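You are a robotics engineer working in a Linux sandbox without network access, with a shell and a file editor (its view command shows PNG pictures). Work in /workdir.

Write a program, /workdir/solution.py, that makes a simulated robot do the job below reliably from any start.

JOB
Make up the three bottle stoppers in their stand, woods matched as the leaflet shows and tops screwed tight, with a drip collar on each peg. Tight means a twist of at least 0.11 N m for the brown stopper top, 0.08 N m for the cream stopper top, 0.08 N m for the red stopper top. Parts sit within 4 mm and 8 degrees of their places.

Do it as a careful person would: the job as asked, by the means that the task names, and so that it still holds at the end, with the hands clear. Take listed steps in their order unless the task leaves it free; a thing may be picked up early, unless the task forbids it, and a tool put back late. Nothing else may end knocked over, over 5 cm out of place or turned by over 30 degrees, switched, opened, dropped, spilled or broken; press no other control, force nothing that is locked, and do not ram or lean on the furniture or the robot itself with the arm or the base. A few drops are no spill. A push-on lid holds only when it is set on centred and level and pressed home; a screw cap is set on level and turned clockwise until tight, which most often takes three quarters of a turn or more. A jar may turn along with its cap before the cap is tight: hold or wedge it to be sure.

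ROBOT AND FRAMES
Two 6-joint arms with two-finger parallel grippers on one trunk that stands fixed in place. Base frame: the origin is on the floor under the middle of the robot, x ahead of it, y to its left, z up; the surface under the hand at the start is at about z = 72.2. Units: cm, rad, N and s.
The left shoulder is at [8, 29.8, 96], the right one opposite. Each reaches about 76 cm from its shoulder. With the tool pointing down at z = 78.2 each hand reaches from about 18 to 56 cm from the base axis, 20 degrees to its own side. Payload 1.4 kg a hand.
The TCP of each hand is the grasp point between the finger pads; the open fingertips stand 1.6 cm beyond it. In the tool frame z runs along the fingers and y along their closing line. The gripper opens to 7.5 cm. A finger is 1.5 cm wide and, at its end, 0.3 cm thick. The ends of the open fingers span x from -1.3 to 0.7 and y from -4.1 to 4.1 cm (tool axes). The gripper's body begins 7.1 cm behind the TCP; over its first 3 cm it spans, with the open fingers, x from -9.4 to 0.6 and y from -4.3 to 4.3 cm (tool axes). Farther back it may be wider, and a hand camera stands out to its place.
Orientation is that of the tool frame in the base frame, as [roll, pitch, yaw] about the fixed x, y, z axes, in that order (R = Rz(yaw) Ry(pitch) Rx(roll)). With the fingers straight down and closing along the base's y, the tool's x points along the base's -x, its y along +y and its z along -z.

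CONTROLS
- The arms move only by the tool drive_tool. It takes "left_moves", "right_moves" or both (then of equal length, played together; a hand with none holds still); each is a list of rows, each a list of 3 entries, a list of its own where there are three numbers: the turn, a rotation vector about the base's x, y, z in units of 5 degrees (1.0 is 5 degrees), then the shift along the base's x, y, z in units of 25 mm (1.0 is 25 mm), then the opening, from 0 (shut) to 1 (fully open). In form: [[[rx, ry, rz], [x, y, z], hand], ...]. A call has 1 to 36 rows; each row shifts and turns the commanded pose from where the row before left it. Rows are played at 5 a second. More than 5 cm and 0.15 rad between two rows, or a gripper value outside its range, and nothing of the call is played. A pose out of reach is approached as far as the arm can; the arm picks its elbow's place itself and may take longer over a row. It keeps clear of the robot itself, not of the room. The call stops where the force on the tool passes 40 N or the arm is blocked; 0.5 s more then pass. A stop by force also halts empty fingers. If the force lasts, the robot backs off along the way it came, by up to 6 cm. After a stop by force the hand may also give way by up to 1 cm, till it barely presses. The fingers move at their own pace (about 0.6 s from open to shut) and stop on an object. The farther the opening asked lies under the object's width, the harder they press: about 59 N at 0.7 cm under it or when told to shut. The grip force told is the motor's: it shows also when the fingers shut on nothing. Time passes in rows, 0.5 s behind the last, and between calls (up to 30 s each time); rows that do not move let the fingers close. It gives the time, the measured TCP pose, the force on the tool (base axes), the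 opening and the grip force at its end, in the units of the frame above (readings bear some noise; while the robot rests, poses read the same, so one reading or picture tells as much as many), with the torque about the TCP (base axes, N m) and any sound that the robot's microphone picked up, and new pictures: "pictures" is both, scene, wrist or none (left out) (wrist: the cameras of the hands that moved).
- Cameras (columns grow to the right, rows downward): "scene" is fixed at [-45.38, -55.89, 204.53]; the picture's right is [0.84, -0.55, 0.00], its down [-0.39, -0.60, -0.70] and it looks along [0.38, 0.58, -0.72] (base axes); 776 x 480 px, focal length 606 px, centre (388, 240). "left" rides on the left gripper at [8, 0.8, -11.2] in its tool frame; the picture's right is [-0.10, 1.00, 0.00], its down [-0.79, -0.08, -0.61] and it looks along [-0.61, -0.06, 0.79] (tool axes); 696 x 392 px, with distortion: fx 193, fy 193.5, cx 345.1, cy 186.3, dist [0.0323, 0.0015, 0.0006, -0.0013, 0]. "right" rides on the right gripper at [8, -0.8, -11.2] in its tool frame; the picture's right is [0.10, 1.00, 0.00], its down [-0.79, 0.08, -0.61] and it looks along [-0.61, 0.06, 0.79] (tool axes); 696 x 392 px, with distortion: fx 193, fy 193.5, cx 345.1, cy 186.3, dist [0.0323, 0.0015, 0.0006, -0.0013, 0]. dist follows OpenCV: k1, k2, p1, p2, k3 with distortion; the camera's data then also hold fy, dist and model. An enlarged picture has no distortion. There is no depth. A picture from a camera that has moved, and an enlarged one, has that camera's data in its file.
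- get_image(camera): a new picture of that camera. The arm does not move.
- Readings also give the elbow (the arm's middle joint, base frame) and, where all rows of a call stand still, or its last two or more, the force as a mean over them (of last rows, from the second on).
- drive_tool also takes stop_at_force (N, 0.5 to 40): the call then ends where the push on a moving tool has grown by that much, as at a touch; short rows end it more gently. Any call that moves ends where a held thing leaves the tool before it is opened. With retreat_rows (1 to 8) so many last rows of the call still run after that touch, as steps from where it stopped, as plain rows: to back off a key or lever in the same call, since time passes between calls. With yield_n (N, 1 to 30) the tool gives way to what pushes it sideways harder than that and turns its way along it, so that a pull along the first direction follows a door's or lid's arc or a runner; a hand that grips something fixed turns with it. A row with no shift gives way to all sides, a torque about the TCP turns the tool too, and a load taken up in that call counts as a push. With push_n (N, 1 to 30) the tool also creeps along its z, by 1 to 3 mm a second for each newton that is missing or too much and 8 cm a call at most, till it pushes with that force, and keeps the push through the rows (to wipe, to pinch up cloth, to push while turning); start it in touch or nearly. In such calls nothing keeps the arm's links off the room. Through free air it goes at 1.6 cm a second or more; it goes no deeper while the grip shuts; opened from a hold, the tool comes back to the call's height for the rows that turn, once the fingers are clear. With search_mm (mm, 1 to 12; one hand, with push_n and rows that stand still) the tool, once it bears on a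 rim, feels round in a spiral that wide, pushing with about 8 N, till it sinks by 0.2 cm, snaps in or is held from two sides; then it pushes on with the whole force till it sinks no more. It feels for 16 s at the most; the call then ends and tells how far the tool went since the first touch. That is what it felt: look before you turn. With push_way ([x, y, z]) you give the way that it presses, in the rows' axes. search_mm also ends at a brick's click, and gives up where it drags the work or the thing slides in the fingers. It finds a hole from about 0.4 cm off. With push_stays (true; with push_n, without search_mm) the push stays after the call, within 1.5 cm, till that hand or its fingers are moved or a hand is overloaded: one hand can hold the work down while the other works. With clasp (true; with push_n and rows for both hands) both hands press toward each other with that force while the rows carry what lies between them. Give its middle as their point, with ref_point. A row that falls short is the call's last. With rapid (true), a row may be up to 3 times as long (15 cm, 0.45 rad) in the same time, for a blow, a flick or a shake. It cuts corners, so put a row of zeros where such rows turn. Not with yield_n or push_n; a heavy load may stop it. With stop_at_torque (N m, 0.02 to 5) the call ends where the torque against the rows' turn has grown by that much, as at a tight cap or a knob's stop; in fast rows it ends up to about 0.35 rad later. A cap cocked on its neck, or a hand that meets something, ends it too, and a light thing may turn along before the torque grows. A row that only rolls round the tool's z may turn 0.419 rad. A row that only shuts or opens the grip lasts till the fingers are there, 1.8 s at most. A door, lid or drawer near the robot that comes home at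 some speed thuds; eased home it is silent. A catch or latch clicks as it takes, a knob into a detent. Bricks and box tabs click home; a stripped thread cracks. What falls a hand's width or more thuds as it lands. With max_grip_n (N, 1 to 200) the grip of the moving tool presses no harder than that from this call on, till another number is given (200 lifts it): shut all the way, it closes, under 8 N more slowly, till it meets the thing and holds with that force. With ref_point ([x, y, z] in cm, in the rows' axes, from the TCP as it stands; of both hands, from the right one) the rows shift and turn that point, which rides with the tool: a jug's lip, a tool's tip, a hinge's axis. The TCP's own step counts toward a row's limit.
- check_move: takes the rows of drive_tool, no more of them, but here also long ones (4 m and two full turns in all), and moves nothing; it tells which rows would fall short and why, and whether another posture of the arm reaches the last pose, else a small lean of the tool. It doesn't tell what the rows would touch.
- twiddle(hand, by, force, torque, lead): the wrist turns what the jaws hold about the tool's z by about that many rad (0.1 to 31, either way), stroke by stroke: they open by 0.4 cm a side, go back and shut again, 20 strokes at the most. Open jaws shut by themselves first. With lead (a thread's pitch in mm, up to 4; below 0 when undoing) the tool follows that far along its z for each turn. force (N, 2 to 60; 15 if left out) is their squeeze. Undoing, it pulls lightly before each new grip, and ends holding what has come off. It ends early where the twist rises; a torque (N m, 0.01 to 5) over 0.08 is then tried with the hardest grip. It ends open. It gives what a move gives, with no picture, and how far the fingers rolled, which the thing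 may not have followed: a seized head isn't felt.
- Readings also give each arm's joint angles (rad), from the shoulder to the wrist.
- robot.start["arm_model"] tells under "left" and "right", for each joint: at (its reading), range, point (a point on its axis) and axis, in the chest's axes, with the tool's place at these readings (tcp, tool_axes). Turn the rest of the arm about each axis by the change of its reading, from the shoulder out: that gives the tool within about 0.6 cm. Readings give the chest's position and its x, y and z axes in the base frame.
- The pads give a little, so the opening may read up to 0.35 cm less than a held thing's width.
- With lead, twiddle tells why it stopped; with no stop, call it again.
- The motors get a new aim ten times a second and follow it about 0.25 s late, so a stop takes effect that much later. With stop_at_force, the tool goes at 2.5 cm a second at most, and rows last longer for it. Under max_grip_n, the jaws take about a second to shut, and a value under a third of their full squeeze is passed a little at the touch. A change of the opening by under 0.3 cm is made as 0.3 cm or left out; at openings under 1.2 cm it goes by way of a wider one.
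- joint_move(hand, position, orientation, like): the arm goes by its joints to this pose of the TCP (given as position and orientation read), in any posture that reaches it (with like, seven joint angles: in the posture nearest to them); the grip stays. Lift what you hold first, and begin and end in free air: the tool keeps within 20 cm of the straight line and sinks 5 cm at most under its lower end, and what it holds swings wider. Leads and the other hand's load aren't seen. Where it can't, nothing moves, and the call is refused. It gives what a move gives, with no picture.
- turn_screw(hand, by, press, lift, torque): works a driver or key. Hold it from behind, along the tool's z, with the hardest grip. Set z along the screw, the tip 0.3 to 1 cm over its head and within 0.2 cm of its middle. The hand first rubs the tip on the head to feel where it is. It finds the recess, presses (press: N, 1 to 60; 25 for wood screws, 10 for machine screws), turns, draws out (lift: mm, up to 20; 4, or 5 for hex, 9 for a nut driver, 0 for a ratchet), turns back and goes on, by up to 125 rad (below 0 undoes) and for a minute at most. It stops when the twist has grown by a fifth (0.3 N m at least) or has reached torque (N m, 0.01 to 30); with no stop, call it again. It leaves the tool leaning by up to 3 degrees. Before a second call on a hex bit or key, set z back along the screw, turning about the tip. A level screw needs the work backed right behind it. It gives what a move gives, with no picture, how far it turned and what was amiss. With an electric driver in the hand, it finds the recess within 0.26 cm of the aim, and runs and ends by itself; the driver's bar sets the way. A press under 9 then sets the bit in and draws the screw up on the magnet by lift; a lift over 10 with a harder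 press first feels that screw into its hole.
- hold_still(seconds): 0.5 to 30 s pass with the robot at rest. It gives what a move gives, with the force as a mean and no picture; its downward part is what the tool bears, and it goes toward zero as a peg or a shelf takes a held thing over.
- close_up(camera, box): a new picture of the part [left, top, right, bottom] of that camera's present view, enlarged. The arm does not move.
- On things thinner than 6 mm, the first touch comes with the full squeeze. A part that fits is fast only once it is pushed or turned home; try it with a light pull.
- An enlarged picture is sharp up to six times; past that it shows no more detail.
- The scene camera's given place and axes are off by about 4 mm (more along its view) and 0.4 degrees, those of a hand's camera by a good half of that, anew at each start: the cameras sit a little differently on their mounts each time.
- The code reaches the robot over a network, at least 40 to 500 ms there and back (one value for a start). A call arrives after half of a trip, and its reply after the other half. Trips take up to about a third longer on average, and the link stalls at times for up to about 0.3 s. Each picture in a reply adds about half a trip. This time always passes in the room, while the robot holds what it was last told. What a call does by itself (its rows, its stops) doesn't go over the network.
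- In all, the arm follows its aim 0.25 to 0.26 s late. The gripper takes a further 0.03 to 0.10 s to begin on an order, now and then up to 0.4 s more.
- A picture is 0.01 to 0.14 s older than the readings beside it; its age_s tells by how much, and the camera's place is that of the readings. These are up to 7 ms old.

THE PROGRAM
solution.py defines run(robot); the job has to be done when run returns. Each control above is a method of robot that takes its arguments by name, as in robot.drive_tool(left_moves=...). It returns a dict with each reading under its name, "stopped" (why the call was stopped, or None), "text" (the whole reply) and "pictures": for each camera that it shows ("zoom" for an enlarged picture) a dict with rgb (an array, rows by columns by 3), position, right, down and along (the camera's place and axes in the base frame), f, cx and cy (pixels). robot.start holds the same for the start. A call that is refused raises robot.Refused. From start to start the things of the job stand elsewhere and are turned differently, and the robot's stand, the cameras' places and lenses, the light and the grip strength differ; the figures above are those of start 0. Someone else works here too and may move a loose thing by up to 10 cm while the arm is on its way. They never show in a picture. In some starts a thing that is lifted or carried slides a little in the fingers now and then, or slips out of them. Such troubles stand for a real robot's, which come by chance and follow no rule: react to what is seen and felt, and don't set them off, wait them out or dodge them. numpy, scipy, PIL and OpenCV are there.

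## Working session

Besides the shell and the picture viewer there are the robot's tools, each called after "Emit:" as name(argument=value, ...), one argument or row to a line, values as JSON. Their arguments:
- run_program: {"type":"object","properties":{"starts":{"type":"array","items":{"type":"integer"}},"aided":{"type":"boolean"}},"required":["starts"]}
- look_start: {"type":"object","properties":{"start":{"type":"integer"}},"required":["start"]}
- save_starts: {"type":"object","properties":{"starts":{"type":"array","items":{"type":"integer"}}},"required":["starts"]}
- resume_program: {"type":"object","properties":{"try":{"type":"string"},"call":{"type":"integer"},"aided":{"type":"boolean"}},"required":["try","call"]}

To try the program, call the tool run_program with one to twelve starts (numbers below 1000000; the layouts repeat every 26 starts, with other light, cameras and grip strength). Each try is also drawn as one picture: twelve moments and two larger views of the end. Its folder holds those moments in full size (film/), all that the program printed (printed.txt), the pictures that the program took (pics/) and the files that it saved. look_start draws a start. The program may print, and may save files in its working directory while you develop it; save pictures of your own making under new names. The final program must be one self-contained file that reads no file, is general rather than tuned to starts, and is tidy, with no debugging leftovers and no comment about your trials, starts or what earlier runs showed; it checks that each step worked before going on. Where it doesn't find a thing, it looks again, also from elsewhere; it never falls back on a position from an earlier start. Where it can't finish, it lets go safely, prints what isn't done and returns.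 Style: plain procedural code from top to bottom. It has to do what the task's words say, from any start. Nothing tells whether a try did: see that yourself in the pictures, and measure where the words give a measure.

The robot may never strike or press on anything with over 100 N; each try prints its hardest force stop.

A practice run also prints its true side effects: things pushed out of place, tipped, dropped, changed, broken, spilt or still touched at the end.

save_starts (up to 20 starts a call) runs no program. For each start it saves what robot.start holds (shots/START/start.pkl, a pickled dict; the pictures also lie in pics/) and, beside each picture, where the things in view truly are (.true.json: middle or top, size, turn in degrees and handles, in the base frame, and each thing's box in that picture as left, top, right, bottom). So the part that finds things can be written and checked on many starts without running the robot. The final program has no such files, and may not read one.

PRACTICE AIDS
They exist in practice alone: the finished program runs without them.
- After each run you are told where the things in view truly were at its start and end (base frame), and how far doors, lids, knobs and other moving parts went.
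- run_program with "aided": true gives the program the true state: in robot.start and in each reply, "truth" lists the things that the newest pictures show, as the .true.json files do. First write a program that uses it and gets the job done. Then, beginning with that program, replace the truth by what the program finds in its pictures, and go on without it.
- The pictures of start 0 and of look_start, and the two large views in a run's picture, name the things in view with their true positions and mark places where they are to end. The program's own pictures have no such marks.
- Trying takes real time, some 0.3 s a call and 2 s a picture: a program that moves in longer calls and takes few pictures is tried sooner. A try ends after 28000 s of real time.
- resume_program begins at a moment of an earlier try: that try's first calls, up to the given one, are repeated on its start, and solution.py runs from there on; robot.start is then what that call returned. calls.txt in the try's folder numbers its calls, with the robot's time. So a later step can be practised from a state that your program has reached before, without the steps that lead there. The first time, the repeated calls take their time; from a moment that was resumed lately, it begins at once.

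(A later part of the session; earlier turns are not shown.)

View /workdir/v/a.png

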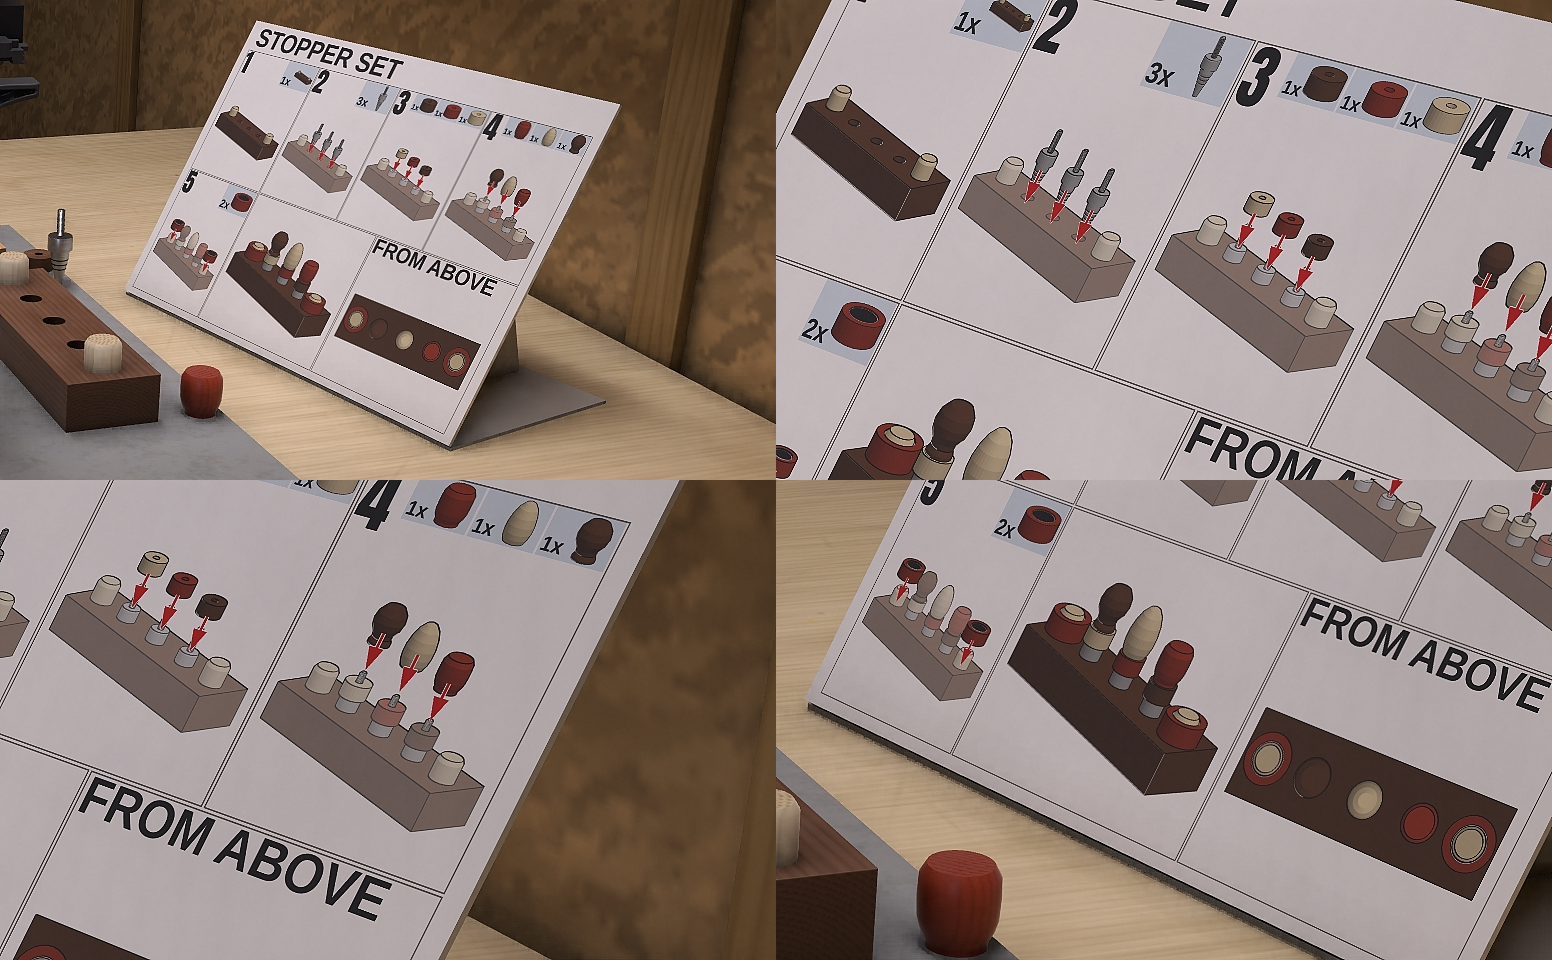

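View /workdir/v/b.png

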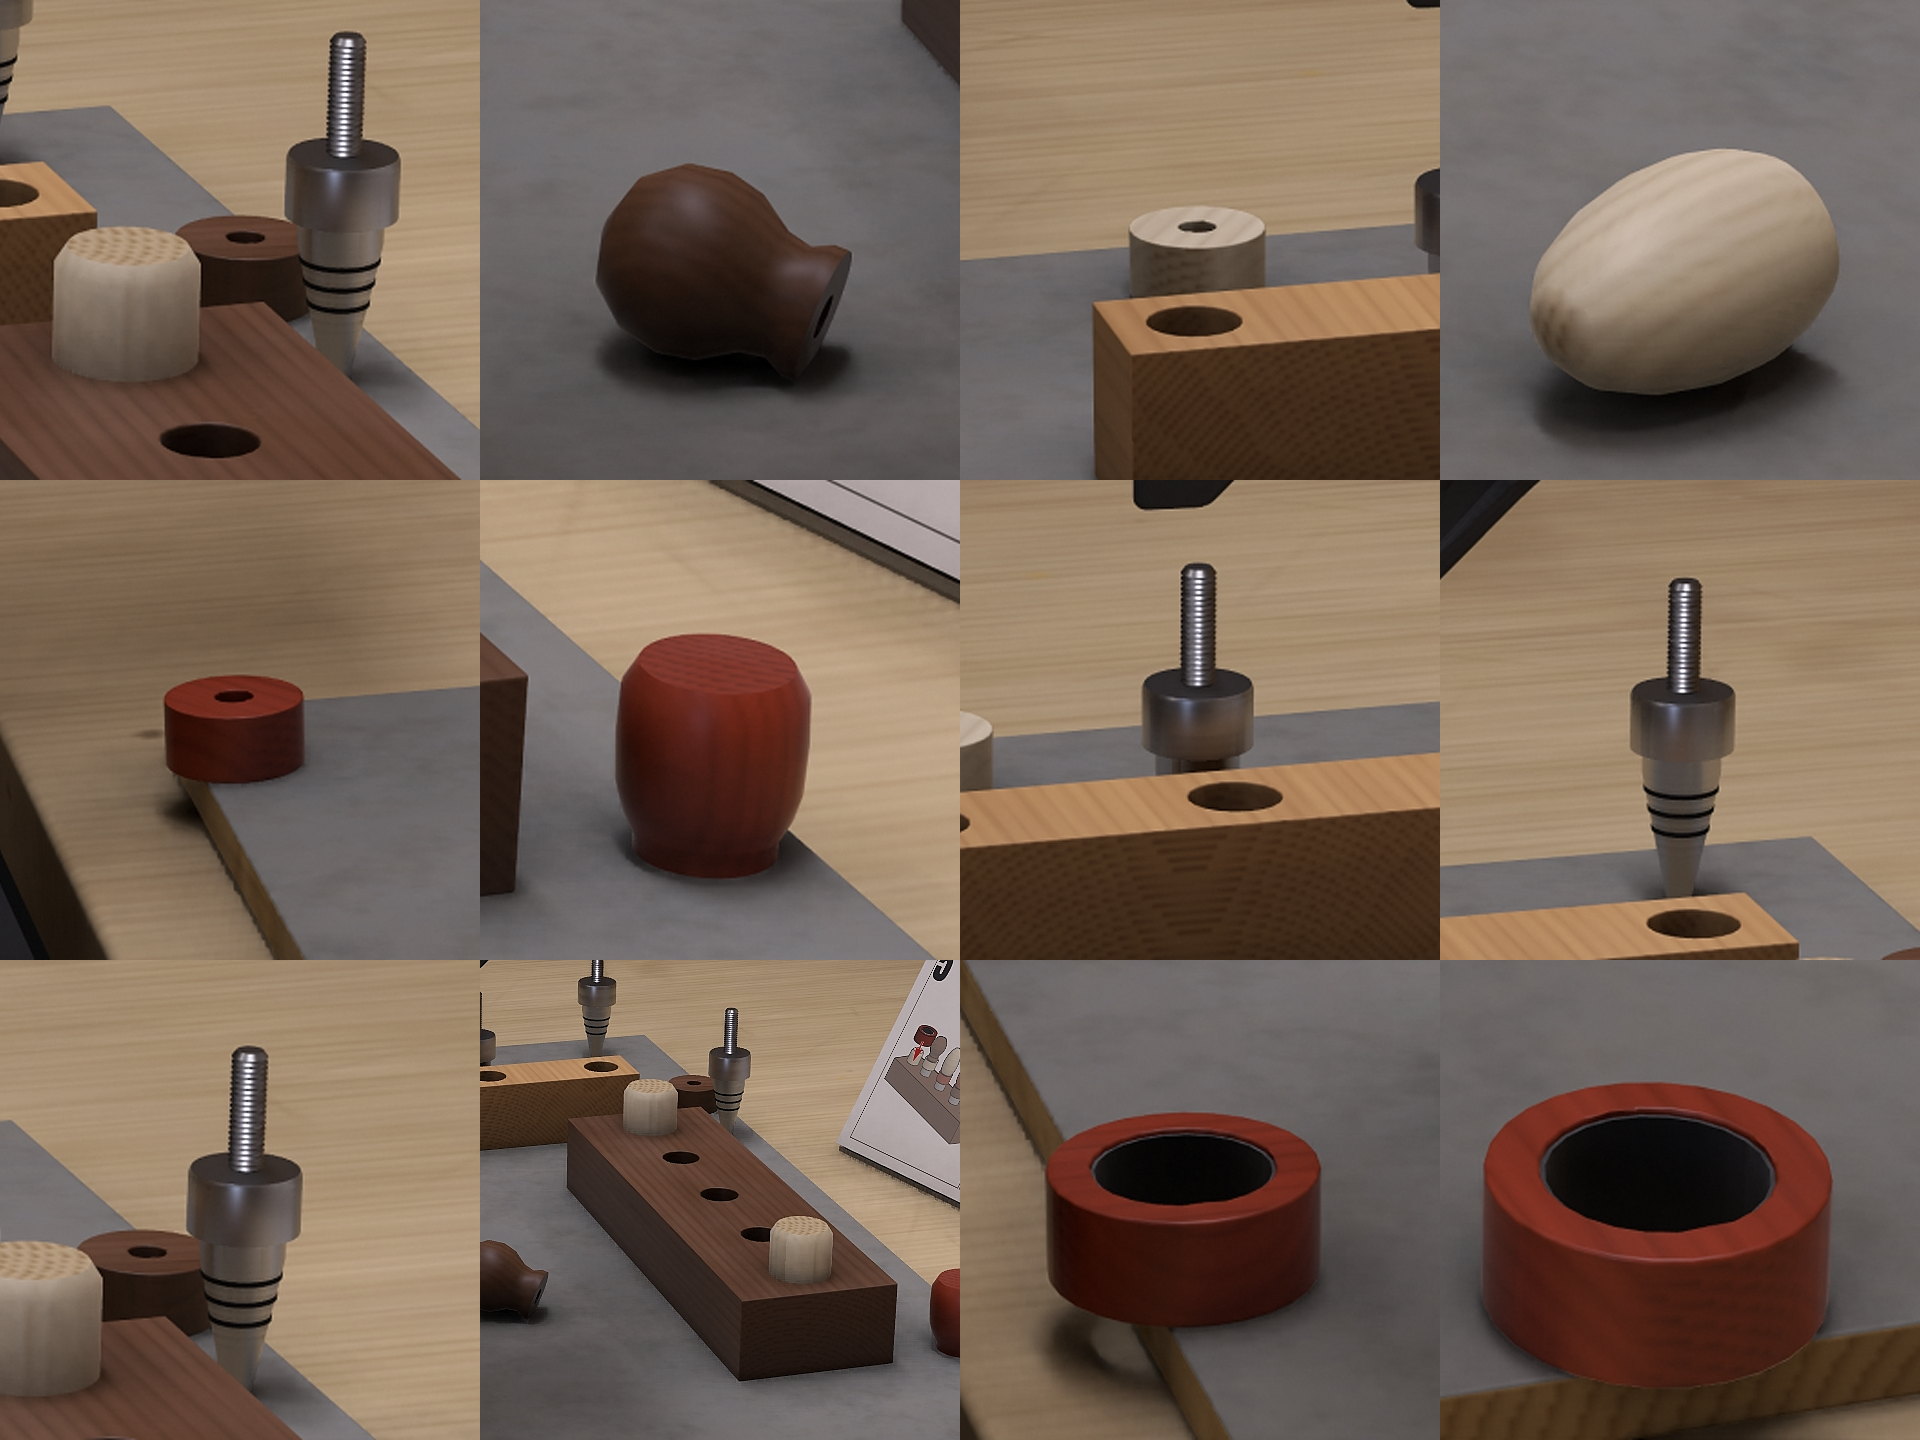

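```bash
cd /workdir; cat > kin0.py <<'EOF'
import pickle, numpy as np
from scipy.spatial.transform import Rotation as Ro
np.set_printoptions(precision=3, suppress=True, linewidth=200)
def home(m, q):
    P=np.array(m['point'],float); A=np.array(m['axis'],float); at=np.array(m['at'])
    tcp=np.array(m['tcp']); R=np.array(m['tool_axes']).T
    for i in range(7):
        if i==2: continue
        r=Ro.from_rotvec(A[i]/np.linalg.norm(A[i])*(q[i]-at[i])).as_matrix()
        for j in range(i+1,7):
            P[j]=P[i]+r@(P[j]-P[i]); A[j]=r@A[j]
        tcp=P[i]+r@(tcp-P[i]); R=r@R
    return P,A,tcp,R
for s in [0,1,7,13,17,25]:
    d=pickle.load(open(f'shots/{s}/start.pkl','rb'))
    print(s,d['chest position'],d['left_position'],d['right_position'],d['right_orientation'],d['right_joint angles'])
    if s in (0,17):
      for h in ['left','right']:
        m=d['arm_model'][h]
        P,A,t,R=home(m,[0,0,0,np.pi/2,np.pi/2,np.pi/2,0])
        print(h,P.tolist() and np.round(P,2).tolist(),np.round(A,3).tolist(),t,np.round(R,3).tolist())
for s in range(26):
    d=pickle.load(open(f'shots/{s}/start.pkl','rb'))
    print(s,d['left_position'],d['right_position'],d['pictures']['scene']['position'],d['pictures']['scene']['f'],d['pictures']['scene']['rgb'].shape,d['pictures']['left']['f'],d['pictures']['left']['rgb'].shape, 'dist' in d['pictures']['scene'])
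EOF
python3 kin0.py
```

```text
0 [0.01, -0.0, 95.99] [29.36, 27.29, 103.39] [27.17, -1.7, 96.68] [3.14, -0.004, -3.138] [0.834, 0.429, 0.0, 1.356, 1.358, 1.567, 0.833]
left [[6.0, 30.0, -4.09], [8.0, 29.99, 0.0], [8.0, 29.99, 0.0], [8.0, 29.99, 26.4], [32.5, 30.0, 32.4], [36.45, 30.0, 25.01], [32.5, 30.0, 21.47]] [[0.0, 0.0, -1.0], [0.0, 1.0, 0.0], [0.0, 0.0, 0.0], [0.0, 1.0, 0.0], [0.0, 1.0, 0.0], [1.0, -0.0, 0.0], [-0.0, -0.0, 1.0]] [28.102 30.001  8.374] [[-1.0, 0.0, 0.0], [0.0, 1.0, 0.0], [-0.0, -0.0, -1.0]]
right [[6.0, -30.0, -4.09], [8.0, -30.0, 0.0], [8.0, -30.0, 0.0], [8.0, -30.0, 26.4], [32.5, -30.0, 32.4], [36.45, -30.0, 25.01], [32.5, -30.0, 21.47]] [[0.0, 0.0, 1.0], [0.0, 1.0, 0.0], [0.0, 0.0, 0.0], [0.0, 1.0, -0.0], [0.0, 1.0, -0.0], [-1.0, 0.0, -0.0], [0.0, -0.0, -1.0]] [ 28.101 -30.009   8.376] [[-1.0, 0.0, 0.0], [0.0, 1.0, -0.0], [-0.0, -0.0, -1.0]]
1 [-0.0, -0.01, 96.0] [24.7, 48.62, 98.86] [31.22, -11.59, 99.79] [-3.141, -0.005, -3.14] [0.555, 0.304, 0.0, 1.405, 1.438, 1.569, 0.553]
7 [-0.01, 0.0, 96.01] [30.27, 14.16, 96.73] [30.65, -13.02, 96.69] [3.14, -0.004, 3.141] [0.527, 0.248, 0.0, 1.599, 1.297, 1.567, 0.527]
13 [-0.0, -0.01, 96.01] [23.77, 49.46, 96.65] [28.11, -43.17, 96.51] [-3.127, -0.004, -3.141] [-0.454, 0.089, 0.0, 1.791, 1.258, 1.585, -0.454]
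17 [-0.02, 0.01, 96.01] [22.98, 49.49, 99.24] [28.68, -42.46, 96.41] [-3.129, 0.002, 3.138] [-0.426, 0.096, 0.0, 1.789, 1.251, 1.581, -0.424]
left [[6.0, 30.0, -4.09], [8.0, 30.0, 0.0], [8.0, 30.0, 0.0], [8.0, 29.99, 26.4], [32.5, 30.0, 32.4], [36.45, 30.01, 25.0], [32.5, 30.0, 21.48]] [[0.0, 0.0, -1.0], [-0.0, 1.0, 0.0], [0.0, 0.0, 0.0], [-0.0, 1.0, 0.0], [-0.0, 1.0, -0.0], [1.0, 0.0, 0.0], [-0.0, 0.0, 1.0]] [28.102 30.     8.366] [[-1.0, 0.0, 0.0], [0.0, 1.0, -0.0], [-0.0, -0.0, -1.0]]
right [[6.0, -30.0, -4.09], [8.0, -29.99, -0.0], [8.0, -29.99, -0.0], [8.0, -29.99, 26.4], [32.49, -30.0, 32.4], [36.45, -30.0, 25.0], [32.5, -30.0, 21.47]] [[0.0, 0.0, 1.0], [0.0, 1.0, 0.0], [0.0, 0.0, 0.0], [0.0, 1.0, -0.0], [0.0, 1.0, 0.0], [-1.0, 0.0, -0.0], [0.0, 0.0, -1.0]] [ 28.105 -30.002   8.373] [[-1.0, -0.0, 0.0], [-0.0, 1.0, 0.0], [-0.0, 0.0, -1.0]]
25 [0.0, -0.02, 96.0] [25.25, 47.29, 98.77] [30.19, -14.22, 96.71] [3.138, -0.003, 3.14] [0.503, 0.209, 0.0, 1.646, 1.288, 1.567, 0.504]
0 [29.36, 27.29, 103.39] [27.17, -1.7, 96.68] [-45.38 -55.89 204.53] 606.3 (480, 776, 3) 193.0 (392, 696, 3) False
1 [24.7, 48.62, 98.86] [31.22, -11.59, 99.79] [ -8.2  -31.41 189.4 ] 426.8 (480, 776, 3) 193.0 (392, 696, 3) False
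2 [31.16, 12.29, 96.71] [30.17, -14.25, 96.69] [ -17.06 -115.44  139.41] 659.4 (480, 776, 3) 193.0 (392, 696, 3) False
3 [25.07, 47.48, 96.61] [31.55, -10.83, 98.91] [-60.27 -52.78 143.24] 423.5 (480, 776, 3) 193.0 (392, 696, 3) False
4 [30.52, 13.67, 99.74] [31.58, -10.11, 96.72] [-16.18 -48.46 185.69] 428.8 (480, 776, 3) 193.0 (392, 696, 3) False
5 [25.04, 47.65, 96.54] [31.15, -11.68, 96.72] [   0.72 -121.06  126.18] 659.4 (480, 776, 3) 193.0 (392, 696, 3) False
6 [22.72, 50.1, 96.72] [26.71, -5.57, 96.69] [-88.42   2.35 169.59] 427.1 (480, 776, 3) 193.0 (392, 696, 3) False
7 [30.27, 14.16, 96.73] [30.65, -13.02, 96.69] [ -4.86 -71.68 207.22] 430.3 (480, 776, 3) 193.0 (392, 696, 3) False
8 [25.8, 46.4, 102.3] [29.84, -14.86, 102.21] [-20.67 -69.42 215.05] 476.0 (480, 776, 3) 193.0 (392, 696, 3) False
9 [29.92, 14.81, 96.67] [26.36, -6.83, 100.19] [ -52.47 -172.84  195.49] 659.4 (480, 776, 3) 193.0 (392, 696, 3) False
10 [31.31, 11.31, 99.46] [29.97, -14.83, 96.71] [ 17.21 -73.67 158.75] 353.4 (480, 776, 3) 193.0 (392, 696, 3) False
11 [31.17, 24.34, 101.4] [26.89, -5.01, 96.7] [-28.83 -58.9  206.  ] 560.8 (480, 776, 3) 193.0 (392, 696, 3) False
12 [33.05, 21.75, 96.68] [27.97, -43.5, 96.61] [ -80.87 -129.01  158.78] 659.4 (480, 776, 3) 193.0 (392, 696, 3) False
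13 [23.77, 49.46, 96.65] [28.11, -43.17, 96.51] [ -43.07 -114.63  212.19] 659.4 (480, 776, 3) 193.0 (392, 696, 3) False
14 [26.02, 47.16, 96.63] [35.03, -18.24, 96.66] [  6.18 -58.45 173.98] 395.7 (480, 776, 3) 193.0 (392, 696, 3) False
15 [31.65, 23.82, 101.39] [26.79, -5.76, 100.31] [ -4.17 -50.9  226.62] 422.8 (480, 776, 3) 193.0 (392, 696, 3) False
16 [21.52, 50.96, 96.65] [27.38, -2.07, 96.68] [ 18.16 -70.9  140.94] 435.2 (480, 776, 3) 193.0 (392, 696, 3) False
17 [22.98, 49.49, 99.24] [28.68, -42.46, 96.41] [  2.69 -18.85 216.63] 320.2 (480, 776, 3) 193.0 (392, 696, 3) False
18 [22.45, 50.22, 96.64] [27.03, -3.86, 96.72] [ -95.35 -110.1   168.67] 659.4 (480, 776, 3) 193.0 (392, 696, 3) False
19 [26.94, 45.62, 96.51] [25.49, -47.2, 96.57] [-11.29 -15.81 219.4 ] 344.9 (480, 776, 3) 193.0 (392, 696, 3) False
20 [30.62, 30.09, 102.98] [30.24, -39.16, 96.33] [-69.41 -38.88 160.51] 409.6 (480, 776, 3) 193.0 (392, 696, 3) False
21 [26.62, 6.19, 96.75] [34.17, -28.32, 96.74] [  0.42 -93.34 124.54] 528.9 (480, 776, 3) 193.0 (392, 696, 3) False
22 [25.62, 47.18, 100.58] [29.88, -14.85, 101.18] [-155.29  -97.75  223.28] 659.4 (480, 776, 3) 193.0 (392, 696, 3) False
23 [22.26, 50.08, 102.81] [29.03, -41.65, 96.46] [-11.78 -31.47 201.73] 366.9 (480, 776, 3) 193.0 (392, 696, 3) False
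24 [26.33, 46.17, 100.86] [25.96, -46.23, 101.94] [-77.34 -94.61 234.67] 659.4 (480, 776, 3) 193.0 (392, 696, 3) False
25 [25.25, 47.29, 98.77] [30.19, -14.22, 96.71] [ -20.19 -114.07  126.33] 659.4 (480, 776, 3) 193.0 (392, 696, 3) False
```

```bash
cd /workdir
cat > lib0.py <<'EOF'
import pickle
import numpy as np
from scipy.spatial.transform import Rotation
SIDE = {'left': 1.0, 'right': -1.0}
LOW = np.array([-2.58, -1.53, 0.035, -1.535, 0.035, -2.059])
HIGH = np.array([3.01, 2.05, 3.05, 1.535, 3.106, 2.059])
def rot(v): return Rotation.from_rotvec(v).as_matrix()
def rotvec(R): return Rotation.from_matrix(R).as_rotvec()
def rx(a): return rot([a,0,0])
def ry(a): return rot([0,a,0])
def rz(a): return rot([0,0,a])
DOWN = np.diag([-1.0, 1.0, -1.0])
def tool(heading, tilt): return rz(heading) @ ry(-tilt) @ DOWN
def fk(hand, q):
    s = SIDE[hand]
    A = rz(-s*q[0])
    sh = np.array([6, 30*s, 96.0]) + A @ [2, 0, 0]
    el = sh + A @ ry(q[1]) @ [0, 0, 26.4]
    j5 = el + A @ ry(q[1]+q[2]-np.pi/2) @ [24.5, 0, 6]
    B = A @ ry(q[1]+q[2]+q[3]-np.pi)
    w = j5 + B @ [0, 0, -7.4]
    R = B @ rx(s*(q[4]-np.pi/2)) @ rz(s*q[5]) @ DOWN
    return w + R @ [4.4, 0, 16.63], R
def ik(hand, p, R):
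    s = SIDE[hand]
    w = p - R @ [4.4, 0, 16.63] - [6, 30*s, 96.0]
    a = np.arctan2(w[1], w[0])
    M = rz(-a) @ R @ DOWN
    phi, b, c = Rotation.from_matrix(M).as_euler('YXZ')
    r = np.hypot(w[0], w[1]) - 2 + 7.4*np.sin(phi)
    z = w[2] + 7.4*np.cos(phi)
    L = np.hypot(24.5, 6)
    k = (r*r+z*z-26.4**2-L*L)/(2*26.4*L)
    if abs(k) > 1: return None
    e = np.arccos(k)
    q2 = np.arctan2(r, z) - np.arctan2(L*np.sin(e), 26.4+L*k)
    q4 = e + np.arctan2(6, 24.5)
    return np.array([-s*a, q2, q4, phi+np.pi-q2-q4, s*b+np.pi/2, s*c])
def ok(q, m=0.03): return q is not None and (q > LOW+m).all() and (q < HIGH-m).all()
def pose(r, hand):
    return np.array(r[hand+'_position']), Rotation.from_euler('xyz', r[hand+'_orientation']).as_matrix()
def joints(r, hand): return np.delete(np.array(r[hand+'_joint angles']), 2)
EOF
python3 - <<'EOF'
from lib0 import *
np.set_printoptions(precision=3, suppress=True, linewidth=200)
for s in [0,1,13]:
    d=pickle.load(open(f'shots/{s}/start.pkl','rb'))
    for h in SIDE:
        p,R=pose(d,h); q=joints(d,h); p2,R2=fk(h,q)
        print(p2-p, rotvec(R2@R.T), ik(h,p,R)-q)
# feasible heading ranges at radial distance r, height z for tilt
for z in (75,84):
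  for r in (25,35,45,50,55,60,65,70):
    line=f'z{z} r{r}: '
    for t in (-60,-45,-30,0,20,30,45,60):
        hs=[h for h in range(-180,180,5) if (lambda q: ok(q) and q[2]>0.45)(ik('right',np.array([6+r,-30,z]),tool(np.radians(h),np.radians(t))))]
        pos=[h for h in hs if h>=0]
        line+=f' t{t}:'+(f'{min(pos)}..{max(pos)}' if pos else '-')
    print(line)
EOF
```

```text
[-0.017  0.019  0.001] [ 0.002  0.    -0.001] [-0.001  0.    -0.    -0.001 -0.002  0.001]
[ 0.026  0.003 -0.031] [-0.    -0.    -0.003] [ 0.001 -0.    -0.001  0.001 -0.    -0.002]
[ 0.011 -0.018 -0.005] [-0.001  0.    -0.002] [-0.001 -0.001  0.    -0.001  0.     0.001]
[-0.003 -0.021 -0.038] [-0.001  0.001  0.   ] [ 0.    -0.    -0.001  0.001 -0.     0.001]
[-0.01   0.026 -0.   ] [0.001 0.    0.002] [ 0.001 -0.     0.     0.    -0.001 -0.002]
[-0.015 -0.022  0.031] [ 0.    -0.001 -0.001] [ 0.001  0.001  0.    -0.001  0.001  0.001]
z75 r25:  t-60:45..140 t-45:0..140 t-30:0..135 t0:0..125 t20:0..110 t30:0..100 t45:10..90 t60:35..75
z75 r35:  t-60:75..130 t-45:55..130 t-30:0..130 t0:0..120 t20:0..110 t30:0..105 t45:0..95 t60:0..80
z75 r45:  t-60:90..120 t-45:85..125 t-30:70..125 t0:0..120 t20:0..110 t30:0..105 t45:0..95 t60:0..85
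z75 r50:  t-60:100..120 t-45:95..125 t-30:90..125 t0:45..120 t20:0..110 t30:0..105 t45:0..95 t60:0..85
z75 r55:  t-60:110..120 t-45:110..120 t-30:105..120 t0:120..120 t20:0..60 t30:0..75 t45:0..75 t60:0..75
z75 r60:  t-60:- t-45:120..120 t-30:- t0:- t20:- t30:0..30 t45:0..55 t60:0..65
z75 r65:  t-60:- t-45:- t-30:- t0:- t20:- t30:- t45:0..30 t60:0..50
z75 r70:  t-60:- t-45:- t-30:- t0:- t20:- t30:- t45:- t60:0..25
z84 r25:  t-60:65..140 t-45:30..140 t-30:0..135 t0:0..125 t20:0..110 t30:0..100 t45:0..90 t60:30..75
z84 r35:  t-60:80..130 t-45:65..130 t-30:40..130 t0:0..120 t20:0..110 t30:0..105 t45:0..95 t60:0..80
z84 r45:  t-60:95..120 t-45:85..125 t-30:75..125 t0:0..120 t20:0..110 t30:0..105 t45:0..95 t60:0..85
z84 r50:  t-60:100..120 t-45:95..125 t-30:90..125 t0:70..120 t20:0..105 t30:0..95 t45:0..85 t60:0..80
z84 r55:  t-60:110..120 t-45:110..120 t-30:110..120 t0:- t20:0..35 t30:0..65 t45:0..70 t60:0..75
z84 r60:  t-60:115..115 t-45:120..120 t-30:- t0:- t20:- t30:0..15 t45:0..55 t60:0..60
z84 r65:  t-60:- t-45:- t-30:- t0:- t20:- t30:- t45:0..25 t60:0..50
z84 r70:  t-60:- t-45:- t-30:- t0:- t20:- t30:- t45:- t60:0..25
```

```bash
cd /workdir; cp lib0.py solution.py; cat >> solution.py <<'EOF'
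from PIL import Image
np.set_printoptions(precision=2, suppress=True, linewidth=200)
def proj(p, X):
    d = np.array(X) - p['position']
    return p['cx'] + p['f']*d@p['right']/(d@p['along']), p['cy'] + p['f']*d@p['down']/(d@p['along'])
def run(robot):
    s = robot.start
    st = np.array([t for t in s['truth'] if 'stand' in t['name']][0]['centre'])
    cmd = {h: pose(s, h) for h in SIDE}
    log = []
    def go(h, p, R, tag='', pic='wrist', still=0):
        p = np.array(p, float)
        p0, R0 = cmd[h]
        v = rotvec(R @ R0.T); d = p - p0
        n = int(max(1, np.ceil(np.linalg.norm(d)/3), np.ceil(np.linalg.norm(v)/0.12)))
        rows = [[list(v/n/np.radians(5)), list(d/n/2.5), 1.0]]*n + [[[0,0,0],[0,0,0],1.0]]*still
        r = robot.drive_tool(**{h+'_moves': rows}, pictures=pic)
        cmd[h] = (p, R)
        pm, Rm = pose(r, h)
        print(tag, h, n, 'err', pm-p, np.degrees(rotvec(Rm@R.T)), 'F', r[h+'_ft_force'], r[h+'_ft_torque'], r['stopped'], r['time'])
        log.append((h, p, R, r))
        return r
    r = go('left', [30, 45, 100], tool(0,0), pic='none')
    print(r['text'])
    for i in range(3): go('left', [30, 45, 100], tool(0,0), 'zero', pic='none')
    for i in range(6): go('left', [30+0.1*(i+1), 45, 100], tool(0,0), 'smallx', pic='none')
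    for i in range(6): go('left', [30.6, 45+0.1*(i+1), 100], tool(0,0), 'smally', pic='none')
    for i in range(6): go('left', [30.6, 45.6, 100+0.1*(i+1)], tool(0,0), 'smallz', pic='none')
    rng = np.random.default_rng(1)
    for h in ['right', 'left']:
        k = 0
        while k < 16:
            p = st + [rng.uniform(-18, 2), rng.uniform(-12, 12), rng.uniform(12, 24)]
            a = np.arctan2(p[1]-30*SIDE[h], p[0]-6)
            R = tool(a+rng.uniform(-1,1), rng.uniform(-0.1, 0.9))
            if not ok(ik(h, p, R), 0.1) or ik(h,p,R)[2] < 0.5: continue
            cam = p + R@[8,0,-11.2]
            d = R.T@(st-cam); d/=np.linalg.norm(d)
            if d@[-0.45,0,0.89] < 0.8 or d[0] < -0.62: continue
            k += 1
            r = go(h, p, R, 'cal', still=2)
            if k in (3, 8, 12):
                pp = s['pictures']['scene']
                u, v = proj(pp, p+R@[0,0,-7])
                z = robot.close_up(camera='scene', box=[int(u-70), int(v-65), int(u+70), int(v+65)])
                Image.fromarray(z['pictures']['zoom']['rgb']).save(f'g_{h}{k}.png')
        go(h, [30, 45*SIDE[h], 100], tool(0,0), pic='none')
    pickle.dump(log, open('log.pkl', 'wb'))
EOF
```

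```text
(no output)
```

Emit:
run_program(
  starts=[5,2,16],
  aided=true,
)

```text
start 5: the program ran to its end; ended at 114 s after 62 calls; force stops 0; side effects: none; picture: runs/005_start5/film.png
truly, at the start (base frame, cm): steel stopper cone middle [56.6, 18.6, 77.3], turned 104.0 degrees; cream spacer ring middle [38.9, 35.2, 74.2], turned 58.0 degrees; steel stopper cone middle [53.7, 35.0, 77.3], turned 63.0 degrees; red spacer ring middle [27.4, 34.8, 74.2], turned -54.0 degrees; steel stopper cone middle [42.9, 25.9, 77.3], turned 171.0 degrees; brown spacer ring middle [56.4, 23.9, 74.2], turned 175.0 degrees; wide drip collar middle [31.6, -39.4, 74.4], turned -85.0 degrees; wide drip collar middle [27.3, -8.8, 74.4], turned 179.0 degrees; brown stopper top middle [35.9, -3.2, 75.1], turned 10.0 degrees; cream stopper top middle [45.1, -33.0, 75.1], turned 113.0 degrees; red stopper top middle [56.6, -13.6, 75.2], turned 156.0 degrees; stopper parts board middle [42.5, -1.0, 74.8], turned -90.0 degrees; walnut stopper stand middle [48.5, -1.0, 76.7], turned -90.0 degrees
truly, at the end (base frame, cm): steel stopper cone middle [56.6, 18.6, 77.3], turned 104.0 degrees; cream spacer ring middle [38.9, 35.2, 74.2], turned 58.0 degrees; steel stopper cone middle [53.7, 35.0, 77.3], turned 63.0 degrees; red spacer ring middle [27.4, 34.8, 74.2], turned -54.0 degrees; steel stopper cone middle [42.9, 25.9, 77.3], turned 171.0 degrees; brown spacer ring middle [56.4, 23.9, 74.2], turned 175.0 degrees; wide drip collar middle [31.6, -39.4, 74.4], turned -85.0 degrees; wide drip collar middle [27.3, -8.8, 74.4], turned 179.0 degrees; brown stopper top middle [35.9, -3.2, 75.1], turned 10.0 degrees; cream stopper top middle [45.1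, -33.0, 75.1], turned 113.0 degrees; red stopper top middle [56.6, -13.6, 75.2], turned 156.0 degrees
ight 10 err [0.26 0.02 0.13] [ 0.19 -0.2  -0.08] F [-6.0, -2.3, -1.6] [0.03, -0.08, -0.02] None 49.5
cal right 8 err [ 0.06  0.02 -0.05] [-0.34  0.22 -0.7 ] F [0.5, 0.6, 0.3] [-0.02, 0.02, 0.02] None 52.2
cal right 6 err [-0.17  0.03  0.04] [ 0.08  0.03 -0.22] F [-2.0, -1.1, -0.3] [-0.01, 0.02, -0.01] None 54.8
cal right 9 err [-0.06  0.05  0.22] [ 0.33  0.03 -0.58] F [-1.3, -0.8, -0.9] [0.01, 0.02, -0.03] None 57.7
cal right 7 err [0.19 0.02 0.22] [-0.32  0.36  0.01] F [0.8, 0.8, -0.5] [0.02, -0.04, -0.02] None 60.1
cal right 3 err [-0.14  0.02  0.46] [ 0.14  0.02 -0.03] F [-0.9, -1.5, -1.1] [0.02, 0.0, 0.02] None 61.8
 right 14 err [0.02 0.03 0.28] [ 0.09 -0.   -0.32] F [-5.1, 3.1, -2.8] [-0.06, -0.04, 0.04] None 65.5
cal left 14 err [-0.11  0.06  0.03] [ 0.03 -0.09  0.32] F [-1.1, 0.9, -0.1] [-0.01, 0.03, -0.01] None 69.3
cal left 6 err [-0.03  0.1  -0.17] [ 0.1   0.57 -0.14] F [1.4, -0.8, 0.5] [0.03, 0.0, -0.02] None 71.5
cal left 3 err [-0.11 -0.14 -0.25] [0.14 0.22 0.25] F [-4.7, 2.7, -4.0] [0.01, -0.02, 0.02] None 73.2
cal left 5 err [-0.16 -0.09 -0.02] [-0.02  0.38 -0.17] F [1.8, -1.4, 0.4] [-0.01, 0.03, -0.05] None 75.6
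cal left 3 err [-0.02  0.05 -0.08] [0.01 0.16 0.08] F [0.9, 0.6, -0.1] [-0.01, 0.0, 0.03] None 77.3
cal left 7 err [ 0.05  0.13 -0.02] [-0.09 -0.2   0.6 ] F [-0.8, 1.6, -1.0] [0.01, -0.03, -0.01] None 79.8
cal left 6 err [ 0.2  -0.18 -0.09] [-0.24 -0.02 -0.19] F [0.2, -1.3, 0.0] [-0.02, -0.02, -0.02] None 82.1
cal left 9 err [0.03 0.14 0.03] [-0.23 -0.03  0.45] F [-2.7, 2.7, -1.9] [0.01, -0.02, 0.01] None 84.9
cal left 6 err [ 0.05 -0.05 -0.1 ] [ 0.21  0.43 -0.01] F [1.4, -1.6, 0.4] [0.06, 0.03, 0.01] None 87.5
cal left 9 err [-0.01 -0.16  0.06] [-0.36 -0.11  0.23] F [1.6, -2.8, 1.4] [0.03, -0.01, 0.05] None 90.4
cal left 5 err [-0.08  0.   -0.36] [0.15 0.41 0.11] F [1.1, -0.3, -0.4] [0.03, 0.0, -0.04] None 92.5
cal left 10 err [-0.19 -0.01  0.02] [ 0.19 -0.06  0.19] F [-2.0, -1.1, 0.3] [-0.01, 0.01, 0.01] None 95.6
cal left 12 err [-0.06 -0.08  0.11] [-0.09 -0.    0.06] F [0.0, 1.1, -0.6] [0.0, 0.02, 0.01] None 99.4
cal left 12 err [ 0.17 -0.33 -0.15] [0.11 0.11 0.06] F [0.4, -1.2, 0.3] [0.02, -0.07, 0.01] None 102.9
cal left 12 err [-0.25 -0.41  0.09] [-0.25  0.1  -0.22] F [-0.4, 1.0, 0.4] [0.02, 0.03, -0.02] None 106.3
cal left 9 err [-0.21 -0.26 -0.12] [ 0.04  0.38 -0.12] F [-1.1, 2.3, -0.7] [-0.02, 0.03, -0.04] None 109.2
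 left 20 err [-0.34 -0.11 -0.02] [-0.02 -0.11  0.21] F [-2.8, -1.9, -2.4] [0.02, -0.05, -0.02] None 113.9

start 2: the program ran to its end; ended at 112 s after 62 calls; force stops 0; side effects: none; picture: runs/005_start2/film.png
truly, at the start (base frame, cm): steel stopper cone middle [30.4, 22.8, 77.3], turned -42.0 degrees; cream spacer ring middle [37.8, 29.7, 74.2], turned -80.0 degrees; steel stopper cone middle [44.1, 37.2, 77.3], turned 25.0 degrees; red spacer ring middle [57.6, 20.4, 74.2], turned 48.0 degrees; steel stopper cone middle [50.1, 33.1, 77.3], turned 126.0 degrees; brown spacer ring middle [43.9, 24.9, 74.2], turned -14.0 degrees; wide drip collar middle [49.3, -41.7, 74.2], turned 159.0 degrees; wide drip collar middle [28.9, -31.2, 74.4], turned -2.0 degrees; brown stopper top middle [32.2, -16.6, 75.1], turned -25.0 degrees; cream stopper top middle [31.8, -23.3, 75.1], turned -4.0 degrees; red stopper top middle [43.9, -31.1, 75.2], turned -103.0 degrees; stopper parts board middle [42.5, -1.0, 74.8], turned -90.0 degrees; walnut stopper stand middle [48.5, -1.0, 76.7], turned -90.0 degrees
truly, at the end (base frame, cm): steel stopper cone middle [30.4, 22.8, 77.3], turned -42.0 degrees; cream spacer ring middle [37.8, 29.7, 74.2], turned -80.0 degrees; steel stopper cone middle [44.1, 37.2, 77.3], turned 25.0 degrees; red spacer ring middle [57.6, 20.4, 74.2], turned 48.0 degrees; steel stopper cone middle [50.1, 33.1, 77.3], turned 126.0 degrees; wide drip collar middle [49.3, -41.7, 74.2], turned 159.0 degrees; wide drip collar middle [28.9, -31.2, 74.4], turned -2.0 degrees; brown stopper top middle [32.2, -16.6, 75.1], turned -25.0 degrees; cream stopper top middle [31.8, -23.3, 75.1], turned -4.0 degrees; red stopper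 top middle [43.9, -31.1, 75.2], turned -103.0 degrees
6.1
cal right 10 err [0.04 0.3  0.34] [-0.01 -0.22  0.18] F [-0.2, -0.4, 1.1] [0.02, 0.0, 0.01] None 49.1
cal right 8 err [ 0.05 -0.12  0.15] [-0.07  0.18 -0.52] F [-0.2, -0.1, -0.2] [0.0, -0.02, -0.04] None 51.7
cal right 6 err [-0.02  0.03  0.19] [ 0.25 -0.12 -0.22] F [-1.3, -1.4, -1.4] [0.04, 0.0, -0.01] None 54.2
cal right 9 err [-0.13  0.14  0.31] [ 0.22  0.01 -0.24] F [-2.3, -0.9, 0.0] [0.0, -0.01, -0.03] None 57.0
cal right 7 err [-0.05  0.16  0.06] [-0.31  0.14  0.11] F [0.8, 1.4, 0.2] [-0.02, 0.01, -0.02] None 59.4
cal right 3 err [0.02 0.25 0.24] [ 0.22 -0.09  0.12] F [-0.9, -1.7, -0.5] [-0.01, 0.0, 0.05] None 61.0
 right 14 err [ 0.05 -0.06  0.49] [ 0.32 -0.   -0.09] F [-4.0, 2.9, -3.3] [0.01, -0.05, -0.04] None 64.4
cal left 14 err [-0.14  0.02 -0.19] [ 0.12 -0.01  0.43] F [-2.1, 1.9, -0.6] [0.01, 0.02, 0.0] None 68.1
cal left 6 err [-0.1  -0.14 -0.26] [0.18 0.5  0.04] F [1.1, 0.1, -0.4] [-0.06, 0.02, -0.02] None 70.3
cal left 3 err [0.07 0.06 0.05] [-0.22 -0.1   0.14] F [-7.1, 5.7, -4.6] [-0.04, -0.1, 0.08] None 72.0
cal left 5 err [-0.17 -0.12 -0.13] [ 0.06  0.49 -0.14] F [0.6, -0.1, 0.3] [0.01, 0.01, -0.04] None 74.3
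cal left 3 err [ 0.03 -0.1  -0.13] [0.27 0.08 0.05] F [2.0, -1.0, 0.2] [0.0, 0.04, 0.0] None 75.9
cal left 7 err [-0.05  0.02  0.15] [-0.29  0.05  0.6 ] F [-0.6, 0.0, -0.1] [0.03, 0.02, 0.05] None 78.3
cal left 6 err [ 0.16 -0.51  0.13] [-0.18  0.03 -0.05] F [0.6, -0.8, 0.3] [0.02, -0.01, -0.03] None 80.6
cal left 9 err [ 0.12 -0.21  0.18] [-0.33 -0.43  0.33] F [-0.4, 2.3, -1.0] [-0.01, -0.02, 0.07] None 83.4
cal left 6 err [-0.18  0.   -0.04] [ 0.09  0.48 -0.32] F [1.2, -1.5, 0.5] [0.03, 0.04, 0.01] None 86.0
cal left 9 err [-0.18 -0.15  0.18] [ 0.   -0.05  0.38] F [-1.7, 1.9, -0.5] [-0.01, -0.04, -0.01] None 88.8
cal left 5 err [-0.07 -0.26 -0.45] [0.29 0.48 0.  ] F [-1.1, 3.2, -1.1] [-0.05, -0.01, -0.02] None 90.8
cal left 10 err [-0.16 -0.06 -0.09] [0.13 0.03 0.33] F [0.0, 0.8, 0.4] [0.04, 0.0, -0.02] None 93.7
cal left 12 err [-0.   -0.19 -0.07] [0.09 0.03 0.29] F [-1.8, 1.9, -0.2] [-0.01, -0.01, 0.02] None 97.4
cal left 12 err [ 0.18 -0.27 -0.29] [ 0.36  0.01 -0.05] F [1.0, -1.6, 0.8] [-0.02, 0.02, 0.04] None 100.8
cal left 12 err [-0.29 -0.29 -0.11] [ 0.05  0.16 -0.2 ] F [0.2, 0.6, 1.1] [0.06, 0.04, -0.02] None 104.2
cal left 9 err [-0.   -0.11 -0.03] [-0.16  0.34 -0.01] F [-1.0, 2.4, -0.6] [0.0, -0.01, 0.0] None 107.0
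 left 20 err [-0.32 -0.18 -0.3 ] [ 0.02 -0.11 -0.32] F [-1.9, -0.1, -0.1] [0.02, -0.08, 0.0] None 111.6

start 16: the program ran to its end; ended at 133 s after 62 calls; force stops 0; side effects: none; picture: runs/005_start16/film.png
truly, at the start (base frame, cm): steel stopper cone middle [46.9, 33.3, 77.3], turned 75.0 degrees; cream spacer ring middle [29.9, 30.8, 74.2], turned -173.0 degrees; steel stopper cone middle [52.5, 30.5, 77.3], turned -154.0 degrees; red spacer ring middle [52.2, 39.4, 74.2], turned 95.0 degrees; steel stopper cone middle [28.9, 42.9, 77.3], turned -56.0 degrees; brown spacer ring middle [31.7, 37.7, 74.2], turned -176.0 degrees; wide drip collar middle [32.5, -16.0, 74.4], turned -170.0 degrees; wide drip collar middle [56.1, -19.5, 74.4], turned -139.0 degrees; brown stopper top middle [30.8, -33.0, 75.1], turned 85.0 degrees; cream stopper top middle [29.7, -3.3, 75.1], turned 83.0 degrees; red stopper top middle [30.7, 8.9, 75.2], turned -32.0 degrees; stopper parts board middle [42.5, 4.0, 74.8], turned -90.0 degrees; walnut stopper stand middle [48.5, 4.0, 76.7], turned -90.0 degrees
truly, at the end (base frame, cm): steel stopper cone middle [46.9, 33.3, 77.3], turned 75.0 degrees; cream spacer ring middle [29.9, 30.8, 74.2], turned -173.0 degrees; steel stopper cone middle [52.5, 30.5, 77.3], turned -154.0 degrees; red spacer ring middle [52.2, 39.4, 74.2], turned 95.0 degrees; steel stopper cone middle [28.9, 42.9, 77.3], turned -56.0 degrees; brown spacer ring middle [31.7, 37.7, 74.2], turned -176.0 degrees; wide drip collar middle [32.5, -16.0, 74.4], turned -170.0 degrees; wide drip collar middle [56.1, -19.5, 74.4], turned -139.0 degrees; brown stopper top middle [30.8, -33.0, 75.1], turned 85.0 degrees; cream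 stopper top middle [29.7, -3.3, 75.1], turned 83.0 degrees; red stopper top middle [30.7, 8.9, 75.2], turned -32.0 degrees
10 err [0.14 0.07 0.4 ] [ 0.3  -0.4   0.51] F [5.5, 3.6, 1.6] [0.04, 0.0, 0.06] None 59.9
cal right 8 err [ 0.1  -0.1  -0.11] [-0.38  0.11 -0.1 ] F [1.0, 1.2, -0.5] [-0.03, -0.01, -0.05] None 62.9
cal right 5 err [ 0.05 -0.01  0.22] [ 0.37 -0.34 -0.2 ] F [-1.1, -1.4, -0.5] [0.03, -0.03, -0.04] None 66.2
cal right 9 err [0.02 0.07 0.29] [ 0.68  0.09 -0.18] F [-1.5, -2.8, -0.7] [0.02, 0.01, -0.01] None 69.4
cal right 7 err [-0.12  0.05  0.07] [-0.38 -0.04  0.21] F [0.9, 1.1, 0.3] [-0.02, 0.01, 0.0] None 72.2
cal right 3 err [ 0.01 -0.13  0.29] [ 0.26 -0.14  0.17] F [-2.4, -3.0, -0.5] [0.01, 0.01, -0.03] None 74.3
 right 16 err [ 0.24 -0.07  0.22] [-0.09 -0.69 -0.03] F [-0.8, 1.0, 0.1] [0.04, -0.04, -0.05] None 78.5
cal left 12 err [-0.1   0.24 -0.03] [-0.01  0.12  0.09] F [-2.1, 1.2, -1.3] [0.03, 0.0, -0.02] None 82.2
cal left 6 err [ 0.14 -0.14 -0.13] [-0.12  0.31 -0.03] F [0.8, -0.7, 0.4] [0.02, 0.02, -0.02] None 84.8
cal left 3 err [-0.18 -0.01 -0.04] [ 0.11 -0.17 -0.06] F [-2.3, 0.9, -0.9] [0.02, -0.01, 0.03] None 86.8
cal left 5 err [-0.12 -0.13 -0.18] [-0.08  0.09 -0.1 ] F [1.8, -1.6, 0.1] [0.01, 0.0, 0.0] None 90.1
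cal left 3 err [-0.09 -0.11 -0.06] [ 0.05  0.11 -0.32] F [1.5, -0.8, 1.0] [0.01, 0.01, 0.01] None 92.1
cal left 15 err [0.1  0.13 0.01] [-0.06 -0.21  0.19] F [-2.0, 1.1, -0.2] [0.02, -0.03, -0.01] None 96.6
cal left 10 err [ 0.02 -0.03 -0.14] [0.14 0.14 0.04] F [0.3, -0.5, 0.9] [0.0, 0.01, -0.02] None 100.0
cal left 7 err [-0.14  0.14  0.18] [-0.02 -0.16 -0.19] F [-2.5, 0.7, -1.3] [0.0, 0.01, -0.03] None 102.8
cal left 6 err [ 0.18 -0.05 -0.2 ] [-0.09  0.18  0.18] F [1.5, -1.5, 0.3] [-0.01, 0.03, -0.02] None 106.3
cal left 9 err [0.01 0.21 0.13] [-0.16 -0.14  0.39] F [-1.7, 0.8, -0.2] [0.0, 0.02, 0.03] None 109.5
cal left 7 err [ 0.07 -0.14 -0.05] [-0.12 -0.07  0.2 ] F [0.3, -1.1, 0.0] [-0.03, -0.01, -0.01] None 112.3
cal left 9 err [-0.16 -0.09 -0.02] [ 0.23 -0.22  0.17] F [-1.5, 1.1, -0.6] [-0.01, 0.01, 0.02] None 115.6
cal left 5 err [-0.02 -0.15 -0.24] [0.3  0.18 0.03] F [1.3, -1.4, -0.6] [0.01, 0.02, -0.02] None 118.9
cal left 10 err [ 0.05 -0.03 -0.1 ] [0.01 0.03 0.24] F [-0.4, 0.5, -1.0] [-0.02, 0.01, -0.02] None 122.3
cal left 12 err [-0.04 -0.01 -0.1 ] [-0.18  0.17 -0.17] F [-0.7, 1.7, -0.3] [-0.04, 0.01, -0.03] None 126.2
cal left 11 err [ 0.19 -0.33 -0.24] [ 0.02 -0.27  0.09] F [1.3, -0.1, 0.6] [-0.01, -0.01, -0.01] None 129.8
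 left 11 err [ 0.13 -0.06 -0.14] [0.32 0.   0.02] F [-5.5, -2.9, -3.3] [-0.04, -0.08, -0.02] None 133.1
```

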